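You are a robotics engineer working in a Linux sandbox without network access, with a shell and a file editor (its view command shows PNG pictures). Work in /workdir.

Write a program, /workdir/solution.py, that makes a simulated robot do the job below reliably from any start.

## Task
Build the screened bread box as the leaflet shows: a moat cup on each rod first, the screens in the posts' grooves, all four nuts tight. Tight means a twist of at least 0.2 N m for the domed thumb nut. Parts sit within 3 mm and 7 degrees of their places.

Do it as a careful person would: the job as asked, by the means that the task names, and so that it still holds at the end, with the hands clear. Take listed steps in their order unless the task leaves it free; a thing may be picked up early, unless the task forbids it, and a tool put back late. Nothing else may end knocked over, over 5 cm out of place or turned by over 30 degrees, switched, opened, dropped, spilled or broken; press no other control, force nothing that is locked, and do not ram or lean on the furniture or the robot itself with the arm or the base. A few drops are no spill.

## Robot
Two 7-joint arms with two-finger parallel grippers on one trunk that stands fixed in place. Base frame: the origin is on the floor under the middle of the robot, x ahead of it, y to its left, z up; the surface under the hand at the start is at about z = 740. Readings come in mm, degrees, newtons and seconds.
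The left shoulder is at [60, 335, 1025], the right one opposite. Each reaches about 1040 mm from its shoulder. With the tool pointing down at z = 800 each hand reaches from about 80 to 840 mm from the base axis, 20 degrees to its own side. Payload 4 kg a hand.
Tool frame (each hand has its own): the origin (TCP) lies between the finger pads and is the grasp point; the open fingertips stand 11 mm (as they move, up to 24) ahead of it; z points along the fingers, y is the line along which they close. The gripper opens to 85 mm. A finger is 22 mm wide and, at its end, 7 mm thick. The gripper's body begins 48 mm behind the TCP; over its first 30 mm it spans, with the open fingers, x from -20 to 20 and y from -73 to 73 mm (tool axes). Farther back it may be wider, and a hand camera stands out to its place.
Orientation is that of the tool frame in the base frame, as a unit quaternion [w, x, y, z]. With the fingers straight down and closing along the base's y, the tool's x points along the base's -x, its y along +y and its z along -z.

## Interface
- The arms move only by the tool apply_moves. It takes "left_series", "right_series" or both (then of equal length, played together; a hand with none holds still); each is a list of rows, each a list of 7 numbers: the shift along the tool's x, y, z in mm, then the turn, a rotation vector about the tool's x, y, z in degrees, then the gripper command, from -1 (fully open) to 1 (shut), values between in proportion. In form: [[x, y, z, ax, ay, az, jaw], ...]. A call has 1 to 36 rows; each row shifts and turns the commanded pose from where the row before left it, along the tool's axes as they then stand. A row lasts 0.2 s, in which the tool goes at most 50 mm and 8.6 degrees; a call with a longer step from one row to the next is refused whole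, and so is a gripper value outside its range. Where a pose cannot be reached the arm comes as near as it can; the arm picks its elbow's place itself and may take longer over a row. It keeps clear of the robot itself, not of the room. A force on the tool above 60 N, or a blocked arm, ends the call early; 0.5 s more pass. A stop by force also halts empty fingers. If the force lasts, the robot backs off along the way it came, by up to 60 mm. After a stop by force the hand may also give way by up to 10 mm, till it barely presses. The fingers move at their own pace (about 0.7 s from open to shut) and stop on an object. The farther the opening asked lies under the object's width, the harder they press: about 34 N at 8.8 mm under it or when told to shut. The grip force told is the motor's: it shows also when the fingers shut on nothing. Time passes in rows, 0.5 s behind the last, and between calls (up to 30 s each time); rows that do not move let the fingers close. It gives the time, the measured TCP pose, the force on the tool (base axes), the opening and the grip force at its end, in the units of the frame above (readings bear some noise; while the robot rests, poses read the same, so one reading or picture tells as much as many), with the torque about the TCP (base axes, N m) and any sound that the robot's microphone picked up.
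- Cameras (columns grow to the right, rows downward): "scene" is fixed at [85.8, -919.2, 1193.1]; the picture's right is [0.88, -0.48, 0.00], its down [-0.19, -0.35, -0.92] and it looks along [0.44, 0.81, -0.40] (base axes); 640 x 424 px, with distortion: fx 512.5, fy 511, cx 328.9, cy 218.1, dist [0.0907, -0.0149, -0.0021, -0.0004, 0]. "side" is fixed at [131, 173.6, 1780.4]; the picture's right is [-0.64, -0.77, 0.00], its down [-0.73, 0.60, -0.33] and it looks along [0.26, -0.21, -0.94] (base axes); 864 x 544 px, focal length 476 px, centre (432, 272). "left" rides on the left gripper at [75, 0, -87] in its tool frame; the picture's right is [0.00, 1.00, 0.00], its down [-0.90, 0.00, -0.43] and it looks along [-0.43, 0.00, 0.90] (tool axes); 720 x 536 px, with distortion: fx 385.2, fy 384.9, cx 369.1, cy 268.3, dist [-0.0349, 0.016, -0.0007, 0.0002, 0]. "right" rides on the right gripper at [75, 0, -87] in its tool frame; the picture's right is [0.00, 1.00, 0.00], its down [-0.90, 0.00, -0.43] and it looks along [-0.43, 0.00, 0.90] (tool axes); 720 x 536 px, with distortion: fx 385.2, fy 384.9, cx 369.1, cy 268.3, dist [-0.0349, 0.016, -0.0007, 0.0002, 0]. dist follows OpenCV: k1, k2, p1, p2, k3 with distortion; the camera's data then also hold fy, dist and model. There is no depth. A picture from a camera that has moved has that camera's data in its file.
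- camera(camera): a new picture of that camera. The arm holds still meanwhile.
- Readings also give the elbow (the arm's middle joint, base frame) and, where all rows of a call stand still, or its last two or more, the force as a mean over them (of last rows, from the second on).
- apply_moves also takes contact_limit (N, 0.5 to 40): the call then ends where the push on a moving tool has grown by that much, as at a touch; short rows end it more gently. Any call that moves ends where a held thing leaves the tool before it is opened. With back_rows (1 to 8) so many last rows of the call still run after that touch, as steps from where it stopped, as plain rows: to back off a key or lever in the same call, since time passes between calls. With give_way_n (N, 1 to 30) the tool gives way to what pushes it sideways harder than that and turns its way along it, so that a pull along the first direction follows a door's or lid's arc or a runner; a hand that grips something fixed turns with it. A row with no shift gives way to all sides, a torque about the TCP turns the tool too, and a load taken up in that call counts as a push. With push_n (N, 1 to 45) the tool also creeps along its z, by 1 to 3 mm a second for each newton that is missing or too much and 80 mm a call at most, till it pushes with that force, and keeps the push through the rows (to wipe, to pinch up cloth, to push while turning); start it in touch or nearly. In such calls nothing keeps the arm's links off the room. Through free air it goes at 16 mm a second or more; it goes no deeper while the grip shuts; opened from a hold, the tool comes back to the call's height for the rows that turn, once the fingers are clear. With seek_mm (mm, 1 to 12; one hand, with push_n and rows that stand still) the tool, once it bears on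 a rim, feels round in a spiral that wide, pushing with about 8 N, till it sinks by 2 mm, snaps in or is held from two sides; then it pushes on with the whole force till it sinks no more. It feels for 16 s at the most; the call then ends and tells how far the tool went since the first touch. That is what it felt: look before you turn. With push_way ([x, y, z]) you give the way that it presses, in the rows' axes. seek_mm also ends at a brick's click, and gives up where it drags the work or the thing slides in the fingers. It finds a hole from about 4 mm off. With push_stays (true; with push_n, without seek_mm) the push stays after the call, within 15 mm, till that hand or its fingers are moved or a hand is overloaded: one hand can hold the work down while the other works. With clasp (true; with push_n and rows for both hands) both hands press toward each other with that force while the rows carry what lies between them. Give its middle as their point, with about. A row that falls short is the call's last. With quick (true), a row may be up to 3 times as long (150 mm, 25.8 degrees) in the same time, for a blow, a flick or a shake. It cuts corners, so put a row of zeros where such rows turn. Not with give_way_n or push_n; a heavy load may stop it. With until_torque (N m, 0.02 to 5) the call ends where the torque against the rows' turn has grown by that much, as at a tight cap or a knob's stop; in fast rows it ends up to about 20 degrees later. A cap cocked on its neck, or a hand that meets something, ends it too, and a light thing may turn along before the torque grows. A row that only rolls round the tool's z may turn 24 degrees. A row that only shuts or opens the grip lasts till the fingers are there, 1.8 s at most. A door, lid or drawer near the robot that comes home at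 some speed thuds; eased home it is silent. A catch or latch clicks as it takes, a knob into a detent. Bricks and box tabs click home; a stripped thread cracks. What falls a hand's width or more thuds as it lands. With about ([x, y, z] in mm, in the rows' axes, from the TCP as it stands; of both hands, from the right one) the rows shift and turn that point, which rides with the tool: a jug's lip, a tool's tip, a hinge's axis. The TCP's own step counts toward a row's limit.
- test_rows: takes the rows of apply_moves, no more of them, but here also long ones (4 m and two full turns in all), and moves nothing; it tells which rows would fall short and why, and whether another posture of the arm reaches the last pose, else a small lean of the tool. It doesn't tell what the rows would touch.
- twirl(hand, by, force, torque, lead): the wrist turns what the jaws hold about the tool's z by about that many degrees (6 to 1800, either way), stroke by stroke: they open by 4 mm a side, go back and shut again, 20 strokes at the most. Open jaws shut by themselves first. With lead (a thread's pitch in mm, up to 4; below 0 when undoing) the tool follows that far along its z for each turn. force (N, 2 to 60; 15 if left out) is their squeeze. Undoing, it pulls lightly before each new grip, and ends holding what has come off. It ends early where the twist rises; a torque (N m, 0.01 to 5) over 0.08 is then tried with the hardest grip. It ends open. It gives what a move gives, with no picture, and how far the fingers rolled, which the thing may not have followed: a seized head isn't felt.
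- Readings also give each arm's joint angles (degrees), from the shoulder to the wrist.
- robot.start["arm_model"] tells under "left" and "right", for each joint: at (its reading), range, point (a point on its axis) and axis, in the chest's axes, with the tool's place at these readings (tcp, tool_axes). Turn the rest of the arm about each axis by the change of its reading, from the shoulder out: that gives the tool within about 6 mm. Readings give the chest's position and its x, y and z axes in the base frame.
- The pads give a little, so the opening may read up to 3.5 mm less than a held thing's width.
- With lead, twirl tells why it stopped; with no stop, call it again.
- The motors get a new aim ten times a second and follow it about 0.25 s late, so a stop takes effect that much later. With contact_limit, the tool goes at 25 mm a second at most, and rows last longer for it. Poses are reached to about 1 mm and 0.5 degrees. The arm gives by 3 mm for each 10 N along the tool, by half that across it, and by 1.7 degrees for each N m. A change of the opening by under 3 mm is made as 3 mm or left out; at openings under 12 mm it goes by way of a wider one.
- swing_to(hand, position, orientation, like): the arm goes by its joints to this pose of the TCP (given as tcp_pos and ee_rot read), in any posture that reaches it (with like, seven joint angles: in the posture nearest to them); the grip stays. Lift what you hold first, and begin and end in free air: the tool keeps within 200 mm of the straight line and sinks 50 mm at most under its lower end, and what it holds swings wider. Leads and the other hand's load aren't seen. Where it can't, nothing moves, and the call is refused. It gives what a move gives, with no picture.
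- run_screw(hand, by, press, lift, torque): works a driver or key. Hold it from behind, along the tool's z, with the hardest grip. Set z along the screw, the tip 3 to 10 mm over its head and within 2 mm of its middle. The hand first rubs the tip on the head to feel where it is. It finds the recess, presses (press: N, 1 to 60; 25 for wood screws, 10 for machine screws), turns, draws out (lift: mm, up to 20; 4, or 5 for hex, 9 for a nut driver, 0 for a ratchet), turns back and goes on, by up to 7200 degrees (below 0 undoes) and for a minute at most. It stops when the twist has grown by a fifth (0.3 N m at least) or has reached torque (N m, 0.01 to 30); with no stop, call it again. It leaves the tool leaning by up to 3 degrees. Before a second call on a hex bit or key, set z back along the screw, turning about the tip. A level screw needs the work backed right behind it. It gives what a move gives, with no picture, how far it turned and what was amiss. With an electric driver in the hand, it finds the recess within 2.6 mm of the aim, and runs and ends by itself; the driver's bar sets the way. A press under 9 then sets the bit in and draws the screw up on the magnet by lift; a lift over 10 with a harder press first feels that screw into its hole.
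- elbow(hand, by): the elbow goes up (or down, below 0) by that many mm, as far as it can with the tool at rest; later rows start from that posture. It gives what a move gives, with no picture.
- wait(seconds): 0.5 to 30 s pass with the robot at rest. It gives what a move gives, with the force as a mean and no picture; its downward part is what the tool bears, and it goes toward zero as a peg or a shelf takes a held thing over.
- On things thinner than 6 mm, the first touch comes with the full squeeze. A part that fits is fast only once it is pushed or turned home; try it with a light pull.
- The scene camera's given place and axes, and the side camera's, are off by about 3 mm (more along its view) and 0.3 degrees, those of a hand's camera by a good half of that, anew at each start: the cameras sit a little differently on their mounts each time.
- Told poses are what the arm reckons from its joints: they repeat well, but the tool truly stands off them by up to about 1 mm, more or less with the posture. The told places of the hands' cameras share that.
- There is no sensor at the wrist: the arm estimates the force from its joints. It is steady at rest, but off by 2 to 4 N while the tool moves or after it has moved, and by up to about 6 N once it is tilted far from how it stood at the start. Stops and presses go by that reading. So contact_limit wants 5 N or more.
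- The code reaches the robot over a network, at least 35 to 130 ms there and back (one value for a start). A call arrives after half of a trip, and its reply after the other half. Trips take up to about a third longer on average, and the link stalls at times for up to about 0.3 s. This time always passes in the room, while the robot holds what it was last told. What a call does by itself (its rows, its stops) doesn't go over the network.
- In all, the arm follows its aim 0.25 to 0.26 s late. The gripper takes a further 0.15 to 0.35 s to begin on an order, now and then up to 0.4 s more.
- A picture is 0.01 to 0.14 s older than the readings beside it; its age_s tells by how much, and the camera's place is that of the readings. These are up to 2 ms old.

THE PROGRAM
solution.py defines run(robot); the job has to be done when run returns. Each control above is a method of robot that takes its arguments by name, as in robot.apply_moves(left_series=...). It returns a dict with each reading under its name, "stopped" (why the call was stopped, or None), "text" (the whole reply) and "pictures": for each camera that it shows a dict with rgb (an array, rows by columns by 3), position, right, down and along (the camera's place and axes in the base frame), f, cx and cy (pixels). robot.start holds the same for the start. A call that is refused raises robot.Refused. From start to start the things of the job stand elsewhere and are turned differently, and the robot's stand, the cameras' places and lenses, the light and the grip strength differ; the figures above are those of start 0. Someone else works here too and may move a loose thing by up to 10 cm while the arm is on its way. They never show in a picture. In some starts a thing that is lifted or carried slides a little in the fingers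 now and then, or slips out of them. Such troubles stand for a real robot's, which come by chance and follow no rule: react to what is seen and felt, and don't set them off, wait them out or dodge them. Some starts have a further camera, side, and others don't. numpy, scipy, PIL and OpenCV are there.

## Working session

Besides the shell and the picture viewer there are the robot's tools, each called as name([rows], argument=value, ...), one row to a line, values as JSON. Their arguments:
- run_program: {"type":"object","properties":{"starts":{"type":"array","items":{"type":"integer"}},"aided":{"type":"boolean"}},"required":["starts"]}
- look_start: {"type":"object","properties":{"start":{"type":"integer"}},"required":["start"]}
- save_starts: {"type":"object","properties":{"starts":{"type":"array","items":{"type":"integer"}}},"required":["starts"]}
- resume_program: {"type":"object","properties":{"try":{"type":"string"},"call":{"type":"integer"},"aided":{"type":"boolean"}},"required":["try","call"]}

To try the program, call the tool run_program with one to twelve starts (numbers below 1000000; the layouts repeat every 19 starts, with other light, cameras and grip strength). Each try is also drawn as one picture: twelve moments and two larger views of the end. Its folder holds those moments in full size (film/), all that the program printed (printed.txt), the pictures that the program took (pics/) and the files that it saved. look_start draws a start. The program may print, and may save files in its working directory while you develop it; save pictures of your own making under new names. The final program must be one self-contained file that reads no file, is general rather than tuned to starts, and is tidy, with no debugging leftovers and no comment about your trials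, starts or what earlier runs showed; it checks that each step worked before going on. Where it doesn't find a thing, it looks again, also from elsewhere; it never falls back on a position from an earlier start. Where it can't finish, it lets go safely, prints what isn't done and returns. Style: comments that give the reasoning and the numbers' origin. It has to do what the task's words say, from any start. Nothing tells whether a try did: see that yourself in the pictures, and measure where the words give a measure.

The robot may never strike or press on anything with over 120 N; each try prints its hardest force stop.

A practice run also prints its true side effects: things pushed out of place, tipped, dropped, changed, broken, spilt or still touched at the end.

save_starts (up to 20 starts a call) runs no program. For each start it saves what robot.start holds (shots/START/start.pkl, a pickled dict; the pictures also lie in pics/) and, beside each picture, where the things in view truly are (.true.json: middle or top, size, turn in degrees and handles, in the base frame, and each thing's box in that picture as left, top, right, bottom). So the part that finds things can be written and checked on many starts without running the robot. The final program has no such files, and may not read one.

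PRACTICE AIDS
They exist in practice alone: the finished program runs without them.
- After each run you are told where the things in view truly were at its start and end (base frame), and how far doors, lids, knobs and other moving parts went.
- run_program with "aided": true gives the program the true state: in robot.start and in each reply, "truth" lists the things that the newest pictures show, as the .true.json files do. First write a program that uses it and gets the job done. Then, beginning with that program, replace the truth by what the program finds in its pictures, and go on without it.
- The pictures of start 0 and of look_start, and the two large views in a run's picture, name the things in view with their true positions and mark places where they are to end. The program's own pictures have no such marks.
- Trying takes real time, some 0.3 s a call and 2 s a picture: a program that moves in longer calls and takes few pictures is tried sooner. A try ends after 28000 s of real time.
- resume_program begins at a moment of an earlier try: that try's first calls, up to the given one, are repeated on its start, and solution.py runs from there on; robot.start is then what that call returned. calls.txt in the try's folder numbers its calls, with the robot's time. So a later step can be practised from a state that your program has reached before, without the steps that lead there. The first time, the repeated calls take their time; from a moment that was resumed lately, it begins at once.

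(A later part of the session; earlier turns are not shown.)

```bash
cd /workdir; cat src/g_job.py; cat rec.py; cat dev.py; cat mk.sh
```

```text
# ------------------------------------------------------------------ the job

TABLE_BOX = box((190, 1000), (-1400, 700), (TABLE - 40, TABLE - 3))
# Camera places (x, y, z) and the tool's bearing and lean for a look over the left half of the
# table; those for the right half are their mirror images.
SURVEY = [(340, 330, 1150, 0, -10), (360, 60, 1150, 0, -10), (450, 20, 1120, 80, 0),
          (560, 60, 1160, 170, -25), (560, 330, 1160, 180, -25), (500, 400, 1120, 260, 0)]
WORK_AREA = (500, 0), (280, 600)         # its middle, and how far it reaches from there
HOVER = 5                                # a part is lined up this far over where it may catch


def play(shape, shift_spread, turn_spread):
    """A spread in all directions; a round thing has no turn about its axis to be seen."""
    return np.array([shift_spread] * 3 + [turn_spread] * 2 + [turn_spread if shape.period else 0.01])


def offset(thing, target):
    """The farthest that any of a thing's edges lies off its place, sideways."""
    points = thing.shape.edges[:, 0]
    return np.linalg.norm((moved(thing.pose, points) - moved(target, points))[:, :2], axis=1).max()


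class Job:
    def __init__(self, robot):
        state = dict(robot.start)
        self.arms = left, right = [Arm(robot, name, state) for name in ('left', 'right')]
        left.other, right.other = right, left
        self.fixtures, self.plinth, self.things = [TABLE_BOX, TRUNK, NECK], None, []
        self.seated = {step: {} for step in LEAFLET}     # step: {number of the seat: part}

    def built(self):
        return [self.plinth] + [thing for thing in self.things if thing.carrier is self.plinth]

    def loose(self, shape=None):
        return [thing for thing in self.things
                if thing.carrier is None and thing is not self.plinth and shape in (None, thing.shape)]

    def obstacles(self, without=None):
        return np.concatenate([self.fixtures, solid(thing for thing in self.things if thing is not without)])

    # -------------------------------------------------------------- getting about

    def swing_room(self, arm, joints):
        return swing_room(arm, arm.joints, joints, np.concatenate([self.obstacles(), arm.other.boxes()]))

    def park(self, arm):
        if abs(arm.joints - HOME).max() < 8:
            return
        for _ in range(3):
            if self.swing_room(arm, HOME) > 10:
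                break
            arm.move(shift(-15, 20 * arm.side, 40) @ arm.aim)
        arm.swing(HOME)

    def travel(self, arm, joints):
        """Takes one arm to a posture, and the other one out of its way."""
        if self.swing_room(arm.other, HOME) < 10:
            self.park(arm)
        self.park(arm.other)
        if self.swing_room(arm, joints) < 10:
            self.park(arm)
        arm.swing(joints)

    def draw_in(self):
        """Lifts both hands over everything on the table, and parks them."""
        for arm in self.arms:
            x, y, z = arm.aim[:3, 3]
            drawn = shift(min(480 - x, 0), arm.side * max(200 - arm.side * y, 0), max(1080 - z, 0))
            arm.move(raised(arm.aim, 1030), drawn @ arm.aim)
        for arm in self.arms:
            self.park(arm)

    # -------------------------------------------------------------- looking

    def look_around(self):
        shots = []
        for arm in self.arms:
            tools = [shift(x, arm.side * y, z) @ downward(arm.side * yaw, lean) @ shift(*-CAMERA[:3, 3])
                     for x, y, z, yaw, lean in SURVEY]
            joints, _ = posture_for(arm, tools, self.obstacles())
            if joints is None:
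                raise Trouble(f'the {arm.name} arm finds no way to look over the table')
            self.travel(arm, joints)
            for tool in tools:
                arm.move(tool)
                shots.append(arm.look())
        return shots

    def survey(self):
        """Finds the plinth and all the parts that are not on it yet."""
        shots, first = self.look_around(), self.plinth is None
        if first:
            found = find(PLINTH, TABLE, shots, [], *WORK_AREA)
            if not found:
                raise Trouble('the plinth is not to be seen')
            self.plinth = found[0]
            if abs(wrap(yaw_of(self.plinth.pose) + 135)) > 90:    # its front is to face the robot
                self.plinth.link = Link(self.plinth.pose @ turn(Z, 180), resting(PLINTH))
        else:
            relocate(self.plinth.link, self.built(), shots, [], np.array([6, 6, 0.1, 0.01, 0.01, 2]))
            settle(self.plinth, 5)
        self.things = self.built()
        # The big things come first: they tell how the cameras sit, and they hide small ones.
        for group, blurs in ((FLOORS, ROOFS), (4, 2.5, 1.5, 1)), ((LONG_SCREENS, SHORT_SCREENS, POSTS, CUPS, NUTS), (1.5, 1)):
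            for step in group:
                missing = len(step.seats) - len(self.seated[step])
                if missing:
                    self.things += find(step.shape, step.foot, shots, self.things, *WORK_AREA, missing)
            fit(self.things, shots, blurs=blurs)
        for thing in [self.plinth] + self.loose():
            settle(thing, 0.5)
        for arm in self.arms:
            arm.mount = Link(arm.mount.pose, np.divide(MOUNT_SPREAD, 6))
        if first:
            self.fixtures += stands(shots, self.plinth)
            for board in self.loose(FLOOR) + self.loose(ROOF):      # the riser under it
                self.fixtures.append(placed(at_height(board.pose, TABLE), [box(66, 60, (0, 20))])[0])
            screens = self.loose(LONG_SCREEN) + self.loose(SHORT_SCREEN)
            if screens:                                             # the rack they stand in
                x, y, _ = np.mean([screen.pose[:3, 3] for screen in screens], 0)
                self.fixtures.append(placed(upright((x, y, TABLE), yaw_of(screens[0].pose)), [box(57, 71, (0, 45))])[0])
        note('survey', self, shots)

    def check_loose(self, part, shot):
        """Measures a part from close by; it and its neighbours have to be where they were."""
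        before = part.pose
        ranked = []
        for quarter in range(4 if part.shape is POST else 1):
            part.link.pose = before @ turn(Z, 90 * quarter)
            search(part.link, [part], [shot], self.things, np.array([2, 2, 0.1, 0.01, 0.01, resting(part.shape)[5] / 3]))
            ranked.append((agreement(sightings([part], [shot], self.things, 3)) - 0.03 * (quarter > 0), part.link.pose))
        match, part.link.pose = max(ranked, key=lambda entry: entry[0])
        settle(part, 2)
        seen = fit(self.things, [shot])
        note('close', self, [shot], part, ranked=[round(r[0], 2) for r in ranked], near=[(s.thing.shape.name[:4], s.count, round(agreement([s]), 2)) for s in seen])
        if match < 0.27:
            raise Trouble(f'the {part.shape.name} is not where it was')
        return abs(wrap(yaw_of(part.pose) - yaw_of(before))) < 20

    def measure(self, part, eyes, with_box=True):
        """Measures a part against what is built so far, with the cameras of the arms in eyes."""
        shots, built = [arm.look() for arm in eyes], self.built() if with_box else []
        if with_box:         # the plinth is loose, and any touch may have nudged it
            relocate(self.plinth.link, built, shots, self.things, np.array([2.5, 2.5, 0.1, 0.01, 0.01, 1.2]))
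            for shot in shots:
                search(shot.links[0], built, [shot], self.things, np.array(TOOL_SPREAD))
            settle(self.plinth, 1.5)
        relocate(part.link, [part], shots, self.things, play(part.shape, 2, 2))
        part.link.expected = part.link.pose
        seen = fit(list(dict.fromkeys([part, *built])), shots, self.things, (2, 1.2, 0.8))
        settle(self.plinth, 0.5)
        match = agreement([each for each in seen if each.thing is part])
        note('measure', self, shots, part, match=[(s.count, round(agreement([s]), 2)) for s in seen if s.thing is part],
             built=[round(agreement([s for s in seen if s.thing is not part and s.shot is shot]), 2) for shot in shots])
        if match < 0.22:
            raise Trouble(f'the {part.shape.name} is not to be seen where it should be')

    def watch(self, way):
        """Brings the free hand's camera to where it sees the part go in. Returns the arms that look."""
        arm, part, seat = way.arm, way.part, self.target(way, 0)
        route = placing(way.step, way.grip, seat)
        poses = along([arm.aim] + [pose for pose, _ in route], 40, 20)
        trace, _ = arm.chain.follow(arm.joints[None], poses)
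        obstacles = np.concatenate([self.obstacles(), *placed(poses, hand_boxes(40)), *arm.chain.links(trace[:, 0])])
        hover = self.target(way, way.step.entry + HOVER)
        edges, base = part.shape.edges[::7, 0], moved(self.plinth.pose, PLINTH.edges[::9, 0])
        screening = np.concatenate([solid(self.built()[1:]), arm.boxes(), placed(seat @ way.grip.hold, hand_boxes(20))])
        points = np.concatenate([moved(hover, edges), moved(seat, edges)])
        if way.step in (FLOORS, ROOFS):      # a board hides the plinth from above
            points = np.concatenate([moved(hover @ shift(z=part.shape.height), edges), base])
            screening = np.concatenate([screening, placed(hover, part.shape.boxes)])
        blind = unit(part.pose[:3, 3] - (arm.aim @ CAMERA)[:3, 3])
        joints = viewpoint(arm.other, points, blind, way.step.elevations, screening, obstacles)
        if joints is None:
            note('no viewpoint')
            return [arm]
        arm.other.swing(joints)
        return [arm, arm.other]

    # -------------------------------------------------------------- one part

    def take(self, way):
        """Returns whether the part is in the hand; it is not if the close look upsets the plan."""
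        arm, part, grip = way.arm, way.part, way.grip
        self.travel(arm, way.joints)
        pose, opening = taking(grip, part.pose @ way.spin)[1]
        arm.go(pose, opening=opening)
        if not self.check_loose(part, arm.look()):
            arm.go(raised(arm.aim, HIGH))
            return False
        *route, (lifted, _) = [(arm.aim_for(pose), opening) for pose, opening in taking(grip, part.pose @ way.spin)[1:]]
        for pose, opening in route:
            if opening == SHUT and arm.opening != SHUT:
                arm.grip(SHUT)
            arm.go(pose, opening=opening, mm=8, degrees=2, contact_limit=10)
        if abs(arm.width - grip.width + 0.5) > 3:
            raise Trouble(f'the fingers shut to {arm.width} mm on the {part.shape.name}')
        part.carrier, part.link = arm, Link(inv(grip.hold), play(part.shape, 3, 3))
        arm.go(shift(z=min(45, lifted[2, 3] - arm.aim[2, 3])) @ arm.aim, mm=12)
        arm.go(lifted, mm=25)
        return True

    def carry(self, way):
        arm = way.arm
        self.measure(way.part, [arm], with_box=False)
        over = placing(way.step, way.grip, self.plinth.pose @ way.step.seats[way.seat] @ way.seat_spin)[0][0]
        arm.go(*arc(arm.aim, over, way.long_way), mm=30)

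    def target(self, way, height):
        """Where the part belongs while it is height over its seat."""
        seat = way.step.seats[way.seat]
        pose = self.plinth.pose @ seat @ way.seat_spin
        if way.step is POSTS and height < 60:
            # The floor board's rim passes 0.5 mm from two of the post's faces.
            floor = self.seated[FLOORS][0].pose
            floor = floor @ turn(Z, 180 * round(wrap(yaw_of(floor) - yaw_of(self.plinth.pose)) / 180))
            pose = floor @ shift(*-0.4 * np.sign(seat[:2, 3]), -FLOOR_SEAT) @ seat
        elif way.step in (LONG_SCREENS, SHORT_SCREENS):
            # Posts have play on their rods, so the grooves are taken as they were measured.
            grooves = [moved(post.pose, np.array(groove)) for post in self.seated[POSTS].values()
                       for groove in ((8, 0, 105), (0, 8, 105))]
            a, b = (min(grooves, key=lambda groove: np.linalg.norm(groove - moved(pose, np.array([end, 0, 105]))))
                    for end in np.array([-1, 1]) * way.step.shape.patch[1])
            pose = frame((a + b) / 2 - 105 * Z, b - a, Z)
        if not way.part.shape.period:
            pose = frame(pose[:3, 3], way.part.pose[:3, 0], Z)
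        return shift(z=height) @ pose

    def height(self, way):
        return way.part.pose[2, 3] - self.target(way, 0)[2, 3]

    def aim_at(self, way, height):
        return way.arm.aim_for(self.target(way, height) @ inv(way.part.link.pose))

    def line_up(self, way, eyes, height):
        for _ in range(3):
            goal = self.aim_at(way, height)
            way.arm.go(raised(way.arm.aim, goal[2, 3] + 3), shift(z=3) @ goal, goal, mm=6, degrees=2)
            self.measure(way.part, eyes)
            note('line', miss=difference(way.part.pose, self.target(way, height)).round(2), offset=round(offset(way.part, self.target(way, height)), 2))
            if offset(way.part, self.target(way, height)) < 0.9:
                break

    def set_down(self, way, eyes):
        """Feels the part down to its seat. Where it catches, it is lined up anew."""
        step, arm = way.step, way.arm
        self.measure(way.part, eyes)
        height = step.entry
        for attempt in range(6):
            self.line_up(way, eyes, height + HOVER)
            aside = shift(*0.5 * (attempt > 1) * turn(Z, 100 * attempt)[:3, 0])
            for stage in [h for h in (height - 15, step.short + 12) if step.short + 5 < h < height] + [step.short - 1]:
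                goal = aside @ self.aim_at(way, stage)
                over = [at_height(goal, arm.aim[2, 3] - 3)] if self.height(way) > height + 3 else []
                stopped = arm.move(*over, goal, mm=2.5, contact_limit=6 + attempt)
                if stopped:
                    break
            self.measure(way.part, eyes)
            height = self.height(way)
            note('down', height=round(height, 1), stopped=stopped and stopped[:50], force=arm.state[arm.name + '_force'])
            if height < step.short + 1.3:
                return
        raise Trouble(f'the {step.shape.name} catches {height:.0f} mm over its seat')

    def tighten(self, way, eyes):
        arm, nut, grip = way.arm, way.part, way.grip
        for stroke in range(30):
            axis = self.target(way, self.height(way))
            spin = [axis @ turn(Z, -angle) @ inv(axis) @ arm.aim for angle in range(8, STROKE + 1, 8)]
            stopped = arm.move(*spin, degrees=8.5, until_torque=0.45)
            note('stroke', stopped=stopped and stopped[:90], torque=arm.state[arm.name + '_ft_torque'], force=arm.state[arm.name + '_force'])
            if stroke == 0:
                self.seat(way)
            arm.grip(grip.leave[0][1])
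            base = self.plinth.pose @ way.step.seats[way.seat] @ way.seat_spin
            start = arm.aim_for(shift(z=self.height(way)) @ base @ grip.hold)
            arm.go(start)
            self.measure(nut, [arm])
            note('nut', height=round(self.height(way), 2))
            if stopped and self.height(way) < 1:
                return
            base = self.plinth.pose @ way.step.seats[way.seat] @ way.seat_spin
            arm.go(arm.aim_for(shift(z=self.height(way)) @ base @ grip.hold))
            arm.grip(SHUT)
        raise Trouble('a nut does not come tight')

    def seat(self, way):
        """From now on the part counts as sitting on the plinth."""
        part, pose = way.part, inv(self.plinth.pose) @ way.part.pose
        part.carrier, part.link = self.plinth, Link(pose, play(part.shape, 0.7, 1))

    def let_go(self, way, eyes):
        arm, part, grip = way.arm, way.part, way.grip
        seat = self.target(way, 0)
        if way.step is NUTS:
            arm.go(raised(shift(z=30) @ arm.aim, HIGH))
        else:
            nominal = self.plinth.pose @ way.step.seats[way.seat] @ way.seat_spin
            slipped = shift(*(arm.link.pose - nominal @ grip.hold)[:2, 3])
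            route = [(arm.aim_for(slipped @ pose), opening) for pose, opening in leaving(grip, nominal)]
            arm.grip(route[0][1])
            self.seat(way)
            for pose, opening in route[1:-1]:
                arm.go(pose, opening=opening, mm=8, degrees=2, contact_limit=12)
            arm.go(route[-1][0])
        part.link.pose = inv(self.plinth.pose) @ seat
        self.measure(part, eyes)
        miss = difference(part.pose, seat)
        note('seated', miss=miss.round(1))
        if np.linalg.norm(miss[:3]) > 3 or np.linalg.norm(miss[3:]) > 7:
            raise Trouble(f'the {part.shape.name} does not sit right')
        self.seated[way.step][way.seat] = part

    def fit_part(self, step):
        parts = self.loose(step.shape)
        if not parts:
            raise Trouble(f'no {step.shape.name} is to be seen')
        seats = [seat for seat in range(len(step.seats)) if seat not in self.seated[step]]
        way = plan(step, self.arms, parts, seats, self.plinth, self.obstacles)
        if way is None:
            raise Trouble(f'there is no way for a {step.shape.name} to its seat')
        note('way', what=step.shape.name, arm=way.arm.name, at=way.part.pose[:3, 3].round(), seat=way.seat, grip=step.grips.index(way.grip), ease=round(way.ease))
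        if self.take(way):
            self.carry(way)
            eyes = self.watch(way)
            self.set_down(way, eyes)
            if step is NUTS:
                self.tighten(way, eyes)
            self.let_go(way, eyes)


def run(robot):
    job = Job(robot)
    try:
        job.draw_in()
        job.survey()
        for step in LEAFLET:
            while len(job.seated[step]) < len(step.seats):
                job.fit_part(step)
        job.draw_in()
    except Trouble as trouble:
        print(trouble)

# ---- development recorder (not part of the final program) ----
import pickle as _pk, time as _tm, traceback as _tb
np.set_printoptions(suppress=True,linewidth=200,precision=2)
_KIND={'bread box plinth':PLINTH,'rimmed floor board':FLOOR,'green roof board':ROOF,'moat cup':CUP,'grooved post':POST,'long fly screen':LONG_SCREEN,'short fly screen':SHORT_SCREEN,'domed thumb nut':NUT}
_R=None; _NOTES=[]; _SNAP=[]
class _Rec:
    def __init__(s,r):
        s._r=r; s.start=r.start; s.Refused=r.Refused; s.log=[('start',{},s._slim(r.start))]; s.clock=0; s.npic=0
    def _slim(s,d):
        d=dict(d); d['pictures']={c:{k:v for k,v in p.items() if k!='rgb'} for c,p in d.get('pictures',{}).items()}; return d
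    def __getattr__(s,n):
        f=getattr(s._r,n)
        def g(*a,**k):
            try: r=f(*a,**k)
            except s.Refused as e:
                s.log.append((n,k,{'refused':str(e)})); note('refused',n=n,why=str(e)[:100]); raise
            s.log.append((n,k,s._slim(r))); s.clock=r.get('clock',s.clock); s.npic+=n=='camera'
            if r.get('stopped') and 'as much as was asked' not in r['stopped']: note('STOP',why=r['stopped'][:150])
            return r
        return g
def _true(shots_n,thing):
    best=None
    for n,k,r in _R.log[-shots_n:]:
        for t in r.get('truth',[]):
            if _KIND.get(t['name']) is thing.shape:
                d=np.array(t['centre'])-moved(thing.pose,np.array([0,0,thing.shape.height/2]))
                if best is None or np.linalg.norm(d)<np.linalg.norm(best[0]): best=d,t
    return best
def note(tag,job=None,shots=(),part=None,**k):
    txt=' '.join(f'{a}={b}' for a,b in k.items()).replace('np.float64','').replace('np.float32','')
    if part is not None:
        txt+=f' at={part.pose[:3,3].round(1)} tilt={tilt_of(part.pose):.1f}'
        t,p=_true(len(shots),part),_true(len(shots),job.plinth)
        if t: txt+=f' true-est={t[0][:2].round(1)} foot={t[1]["foot_top_z"][0]}'
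        if p: txt+=f' plinth={p[0][:2].round(1)}'
    elif tag=='survey':
        txt+=' '.join(f"{t.shape.name[:5]}({t.pose[0,3]:.0f},{t.pose[1,3]:.0f},{yaw_of(t.pose):.0f})" for t in job.things)
    if job is not None:
        _SNAP.append(dict(tag=tag,call=len(_R.log)-1,pic=_R.npic,part=job.things.index(part) if part in job.things else None,
            things=[(t.shape.name,t.pose,getattr(t.carrier,'name',t.carrier and 'plinth')) for t in job.things],fixtures=job.fixtures,
            cams=[s.pose for s in shots],mounts=[a.mount.pose for a in job.arms],tools=[a.link.pose for a in job.arms]))
    _NOTES.append(f'{len(_R.log)-1:4d} p{_R.npic} t{_R.clock:.0f} c{_tm.process_time():.0f} {tag} {txt}')
_run=run
def run(robot):
    global _R
    _R=r=_Rec(robot)
    try: _run(r)
    except Exception: _NOTES.append(_tb.format_exc()); print(_tb.format_exc()[-300:])
    finally:
        _pk.dump(r.log,open('log.pkl','wb')); _pk.dump(_SNAP,open('snap.pkl','wb')); open('notes.txt','w').write('\n'.join(_NOTES)+'\n')
import glob,pickle,json,time,sys,os
def note(*a,**k): pass
for _f in sorted(glob.glob('/workdir/src/*.py')): exec(compile(open(_f).read(),_f,'exec'))
np.set_printoptions(suppress=True,linewidth=170,precision=2)
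KIND={'bread box plinth':PLINTH,'rimmed floor board':FLOOR,'green roof board':ROOF,'moat cup':CUP,'grooved post':POST,'long fly screen':LONG_SCREEN,'short fly screen':SHORT_SCREEN,'domed thumb nut':NUT}
class Fake:
    class Refused(Exception): pass
    def camera(s,camera): return s.reply
def replay(run,model_from=None):
    """yields (index, arms, shot, truth) for each camera call of a logged run"""
    d=f'/workdir/runs/{run}'; L=pickle.load(open(d+'/log.pkl','rb'))
    st=dict(L[0][2])
    if 'arm_model' not in st: st['arm_model']=pickle.load(open('/workdir/shots/0/start.pkl','rb'))['arm_model']
    fk=Fake(); arms={n:Arm(fk,n,st) for n in('left','right')}
    arms['left'].other,arms['right'].other=arms['right'],arms['left']
    files={c:[f for f in sorted(glob.glob(f'{d}/pics/*_{c}.png'),key=lambda f:int(f.split('/')[-1].split('_')[0])) if '/000_' not in f] for c in arms}
    for i,(n,k,r) in enumerate(L):
        if n=='camera':
            c=k['camera']
            if c not in arms: continue
            f=files[c].pop(0); p=dict(r['pictures'][c]); p['rgb']=cv2.imread(f)[:,:,::-1].copy()
            fk.reply={'pictures':{c:p}}; sh=arms[c].look(); sh.file=f; sh.arm=arms[c]; sh.i=i
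            yield i,arms,sh,r.get('truth',[])
        elif 'refused' not in r and i:
            st.update(r)
            for c,a in arms.items():
                if k.get('hand')==c or c+'_series' in k: a.link=Link(a.pose,TOOL_SPREAD)
def true_things(truths):
    T=[]
    for t in truths:
        sh=KIND[t['name']]; p=np.array([*t['centre'][:2],t['foot_top_z'][0]])
        if any(o.shape is sh and np.linalg.norm(o.pose[:3,3]-p)<12 for o in T): continue
        th=Thing(sh,upright(p,t['yaw']),[20,20,.3,.1,.1,10 if sh.period else .01]); th.true=th.pose; T.append(th)
    return T
def draw(shot,seen,scale=2,box_=None):
    im=cv2.resize(shot.rgb[:,:,::-1],None,fx=scale,fy=scale,interpolation=cv2.INTER_CUBIC)
    for s in seen:
        if s.shot is not shot: continue
        m=s.pull(np.zeros(1),1.0)[0]
        for p,w in zip(s.pixels,m):
            cv2.circle(im,tuple(np.round(((p+.5)*scale-.5)*8).astype(int).tolist()),8,(0,255,0) if w>.4 else (0,0,255),-1,cv2.LINE_AA,3)
    if box_ is not None:
        x0,y0,x1,y1=[int(v*scale) for v in box_]; im=im[max(y0,0):y1,max(x0,0):x1]
    return im
def draw_boxes(shot,boxes,im,scale=2,col=(255,0,255)):
    for b in boxes:
        for ax in range(3):
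            o=[a for a in range(3) if a!=ax]
            for s1 in(1,-1):
                for s2 in(1,-1):
                    P=b[0]+s1*b[1+o[0]]*b[4,o[0]]+s2*b[1+o[1]]*b[4,o[1]]+np.linspace(-1,1,12)[:,None]*b[1+ax]*b[4,ax]
                    px,ok=shot.project(P)
                    for j in range(11):
                        if ok[j] and ok[j+1]: cv2.line(im,tuple((px[j]*scale).astype(int).tolist()),tuple((px[j+1]*scale).astype(int).tolist()),col,1,cv2.LINE_AA)
    return im
SURVEYS=[r.split('/')[-1] for r in sorted(glob.glob('/workdir/runs/01[89]_*'))]
def survey_data(run):
    R=list(replay(run)); return R[0][1],[r[2] for r in R],true_things([t for r in R for t in r[3]])
SH={s.name:s for s in KIND.values()}
class Re:
    """rebuilds the job of a logged run just after (after=True) or before a note at a call number"""
    def __init__(s,run,call,after=True,tag=None):
        d=f'/workdir/runs/{run}'; L=s.L=pickle.load(open(d+'/log.pkl','rb')); S=pickle.load(open(d+'/snap.pkl','rb'))
        k=[i for i,x in enumerate(S) if x['call']==call and tag in(None,x['tag'])][0]; now=S[k]; sn=now if after else S[k-1]
        fk=Fake(); fk.start=dict(L[0][2]); job=s.job=Job(fk); st=job.arms[0].state; arms={a.name:a for a in job.arms}
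        for a,m in zip(job.arms,sn['mounts']): a.mount=Link(m,np.divide(MOUNT_SPREAD,6))
        job.fixtures=sn['fixtures']; job.things=[]
        for j,(n,p,c) in enumerate(sn['things']):
            t=Thing(SH[n],p,resting(SH[n])); job.things.append(t)
            if n=='plinth': job.plinth=t
            elif c=='plinth': t.carrier=job.plinth; t.link=Link(inv(job.plinth.pose)@p,play(t.shape,.7,1))
            if now['things'][j][2] in arms:
                c=now['things'][j][2]; t.carrier=arms[c]; src=sn if sn['things'][j][2]==c else now
                t.link=Link(inv(src['tools'][c=='right'])@src['things'][j][1],play(t.shape,3,3))
        s.part=job.things[now['part']] if now['part'] is not None else None
        files={c:[f for f in sorted(glob.glob(f'{d}/pics/*_{c}.png'),key=lambda f:int(f.split('/')[-1].split('_')[0])) if '/000_' not in f] for c in arms}
        pics=[]; n=len(now['cams'])
        for i,(nm,kw,r) in enumerate(L[:call+1]):
            if nm=='camera': pics.append((kw['camera'],r,files[kw['camera']].pop(0)))
            elif i and 'refused' not in r: st.update(r)
        for a in job.arms: a.aim=a.pose; a.link=Link(a.pose,TOOL_SPREAD)
        s.shots=[]; s.truth=[]; s.pics=pics[-n:]; s.fk=fk
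        for c,r,f in s.pics: s.shots.append(s.look(c)); s.truth+=r.get('truth',[])
        s.eyes=[arms[c] for c,_,_ in s.pics]
        if after:
            for a,p in zip(job.arms,sn['tools']): a.link.pose=p
    def look(s,name):
        c,r,f=[p for p in s.pics if p[0]==name][0]
        p=dict(r['pictures'][c]); p['rgb']=cv2.imread(f)[:,:,::-1].copy(); s.fk.reply={'pictures':{c:p}}
        sh=Arm.look([a for a in s.job.arms if a.name==c][0]); sh.file=f; return sh
    def live(s):
        for a in s.job.arms: a.look=(lambda n:lambda:s.last.append(s.look(n)) or s.last[-1])(a.name)
        s.last=[]
    def show(s,out='v1.png',scale=1.3,shots=None,raw=False):
        shots=shots or s.shots; seen=sightings(s.job.things,shots,[],3)
        im=np.hstack([draw(x,[] if raw else seen,scale) for x in shots]); cv2.imwrite(out,im); return seen
cat src/*.py "$@" rec.py > solution.py
```

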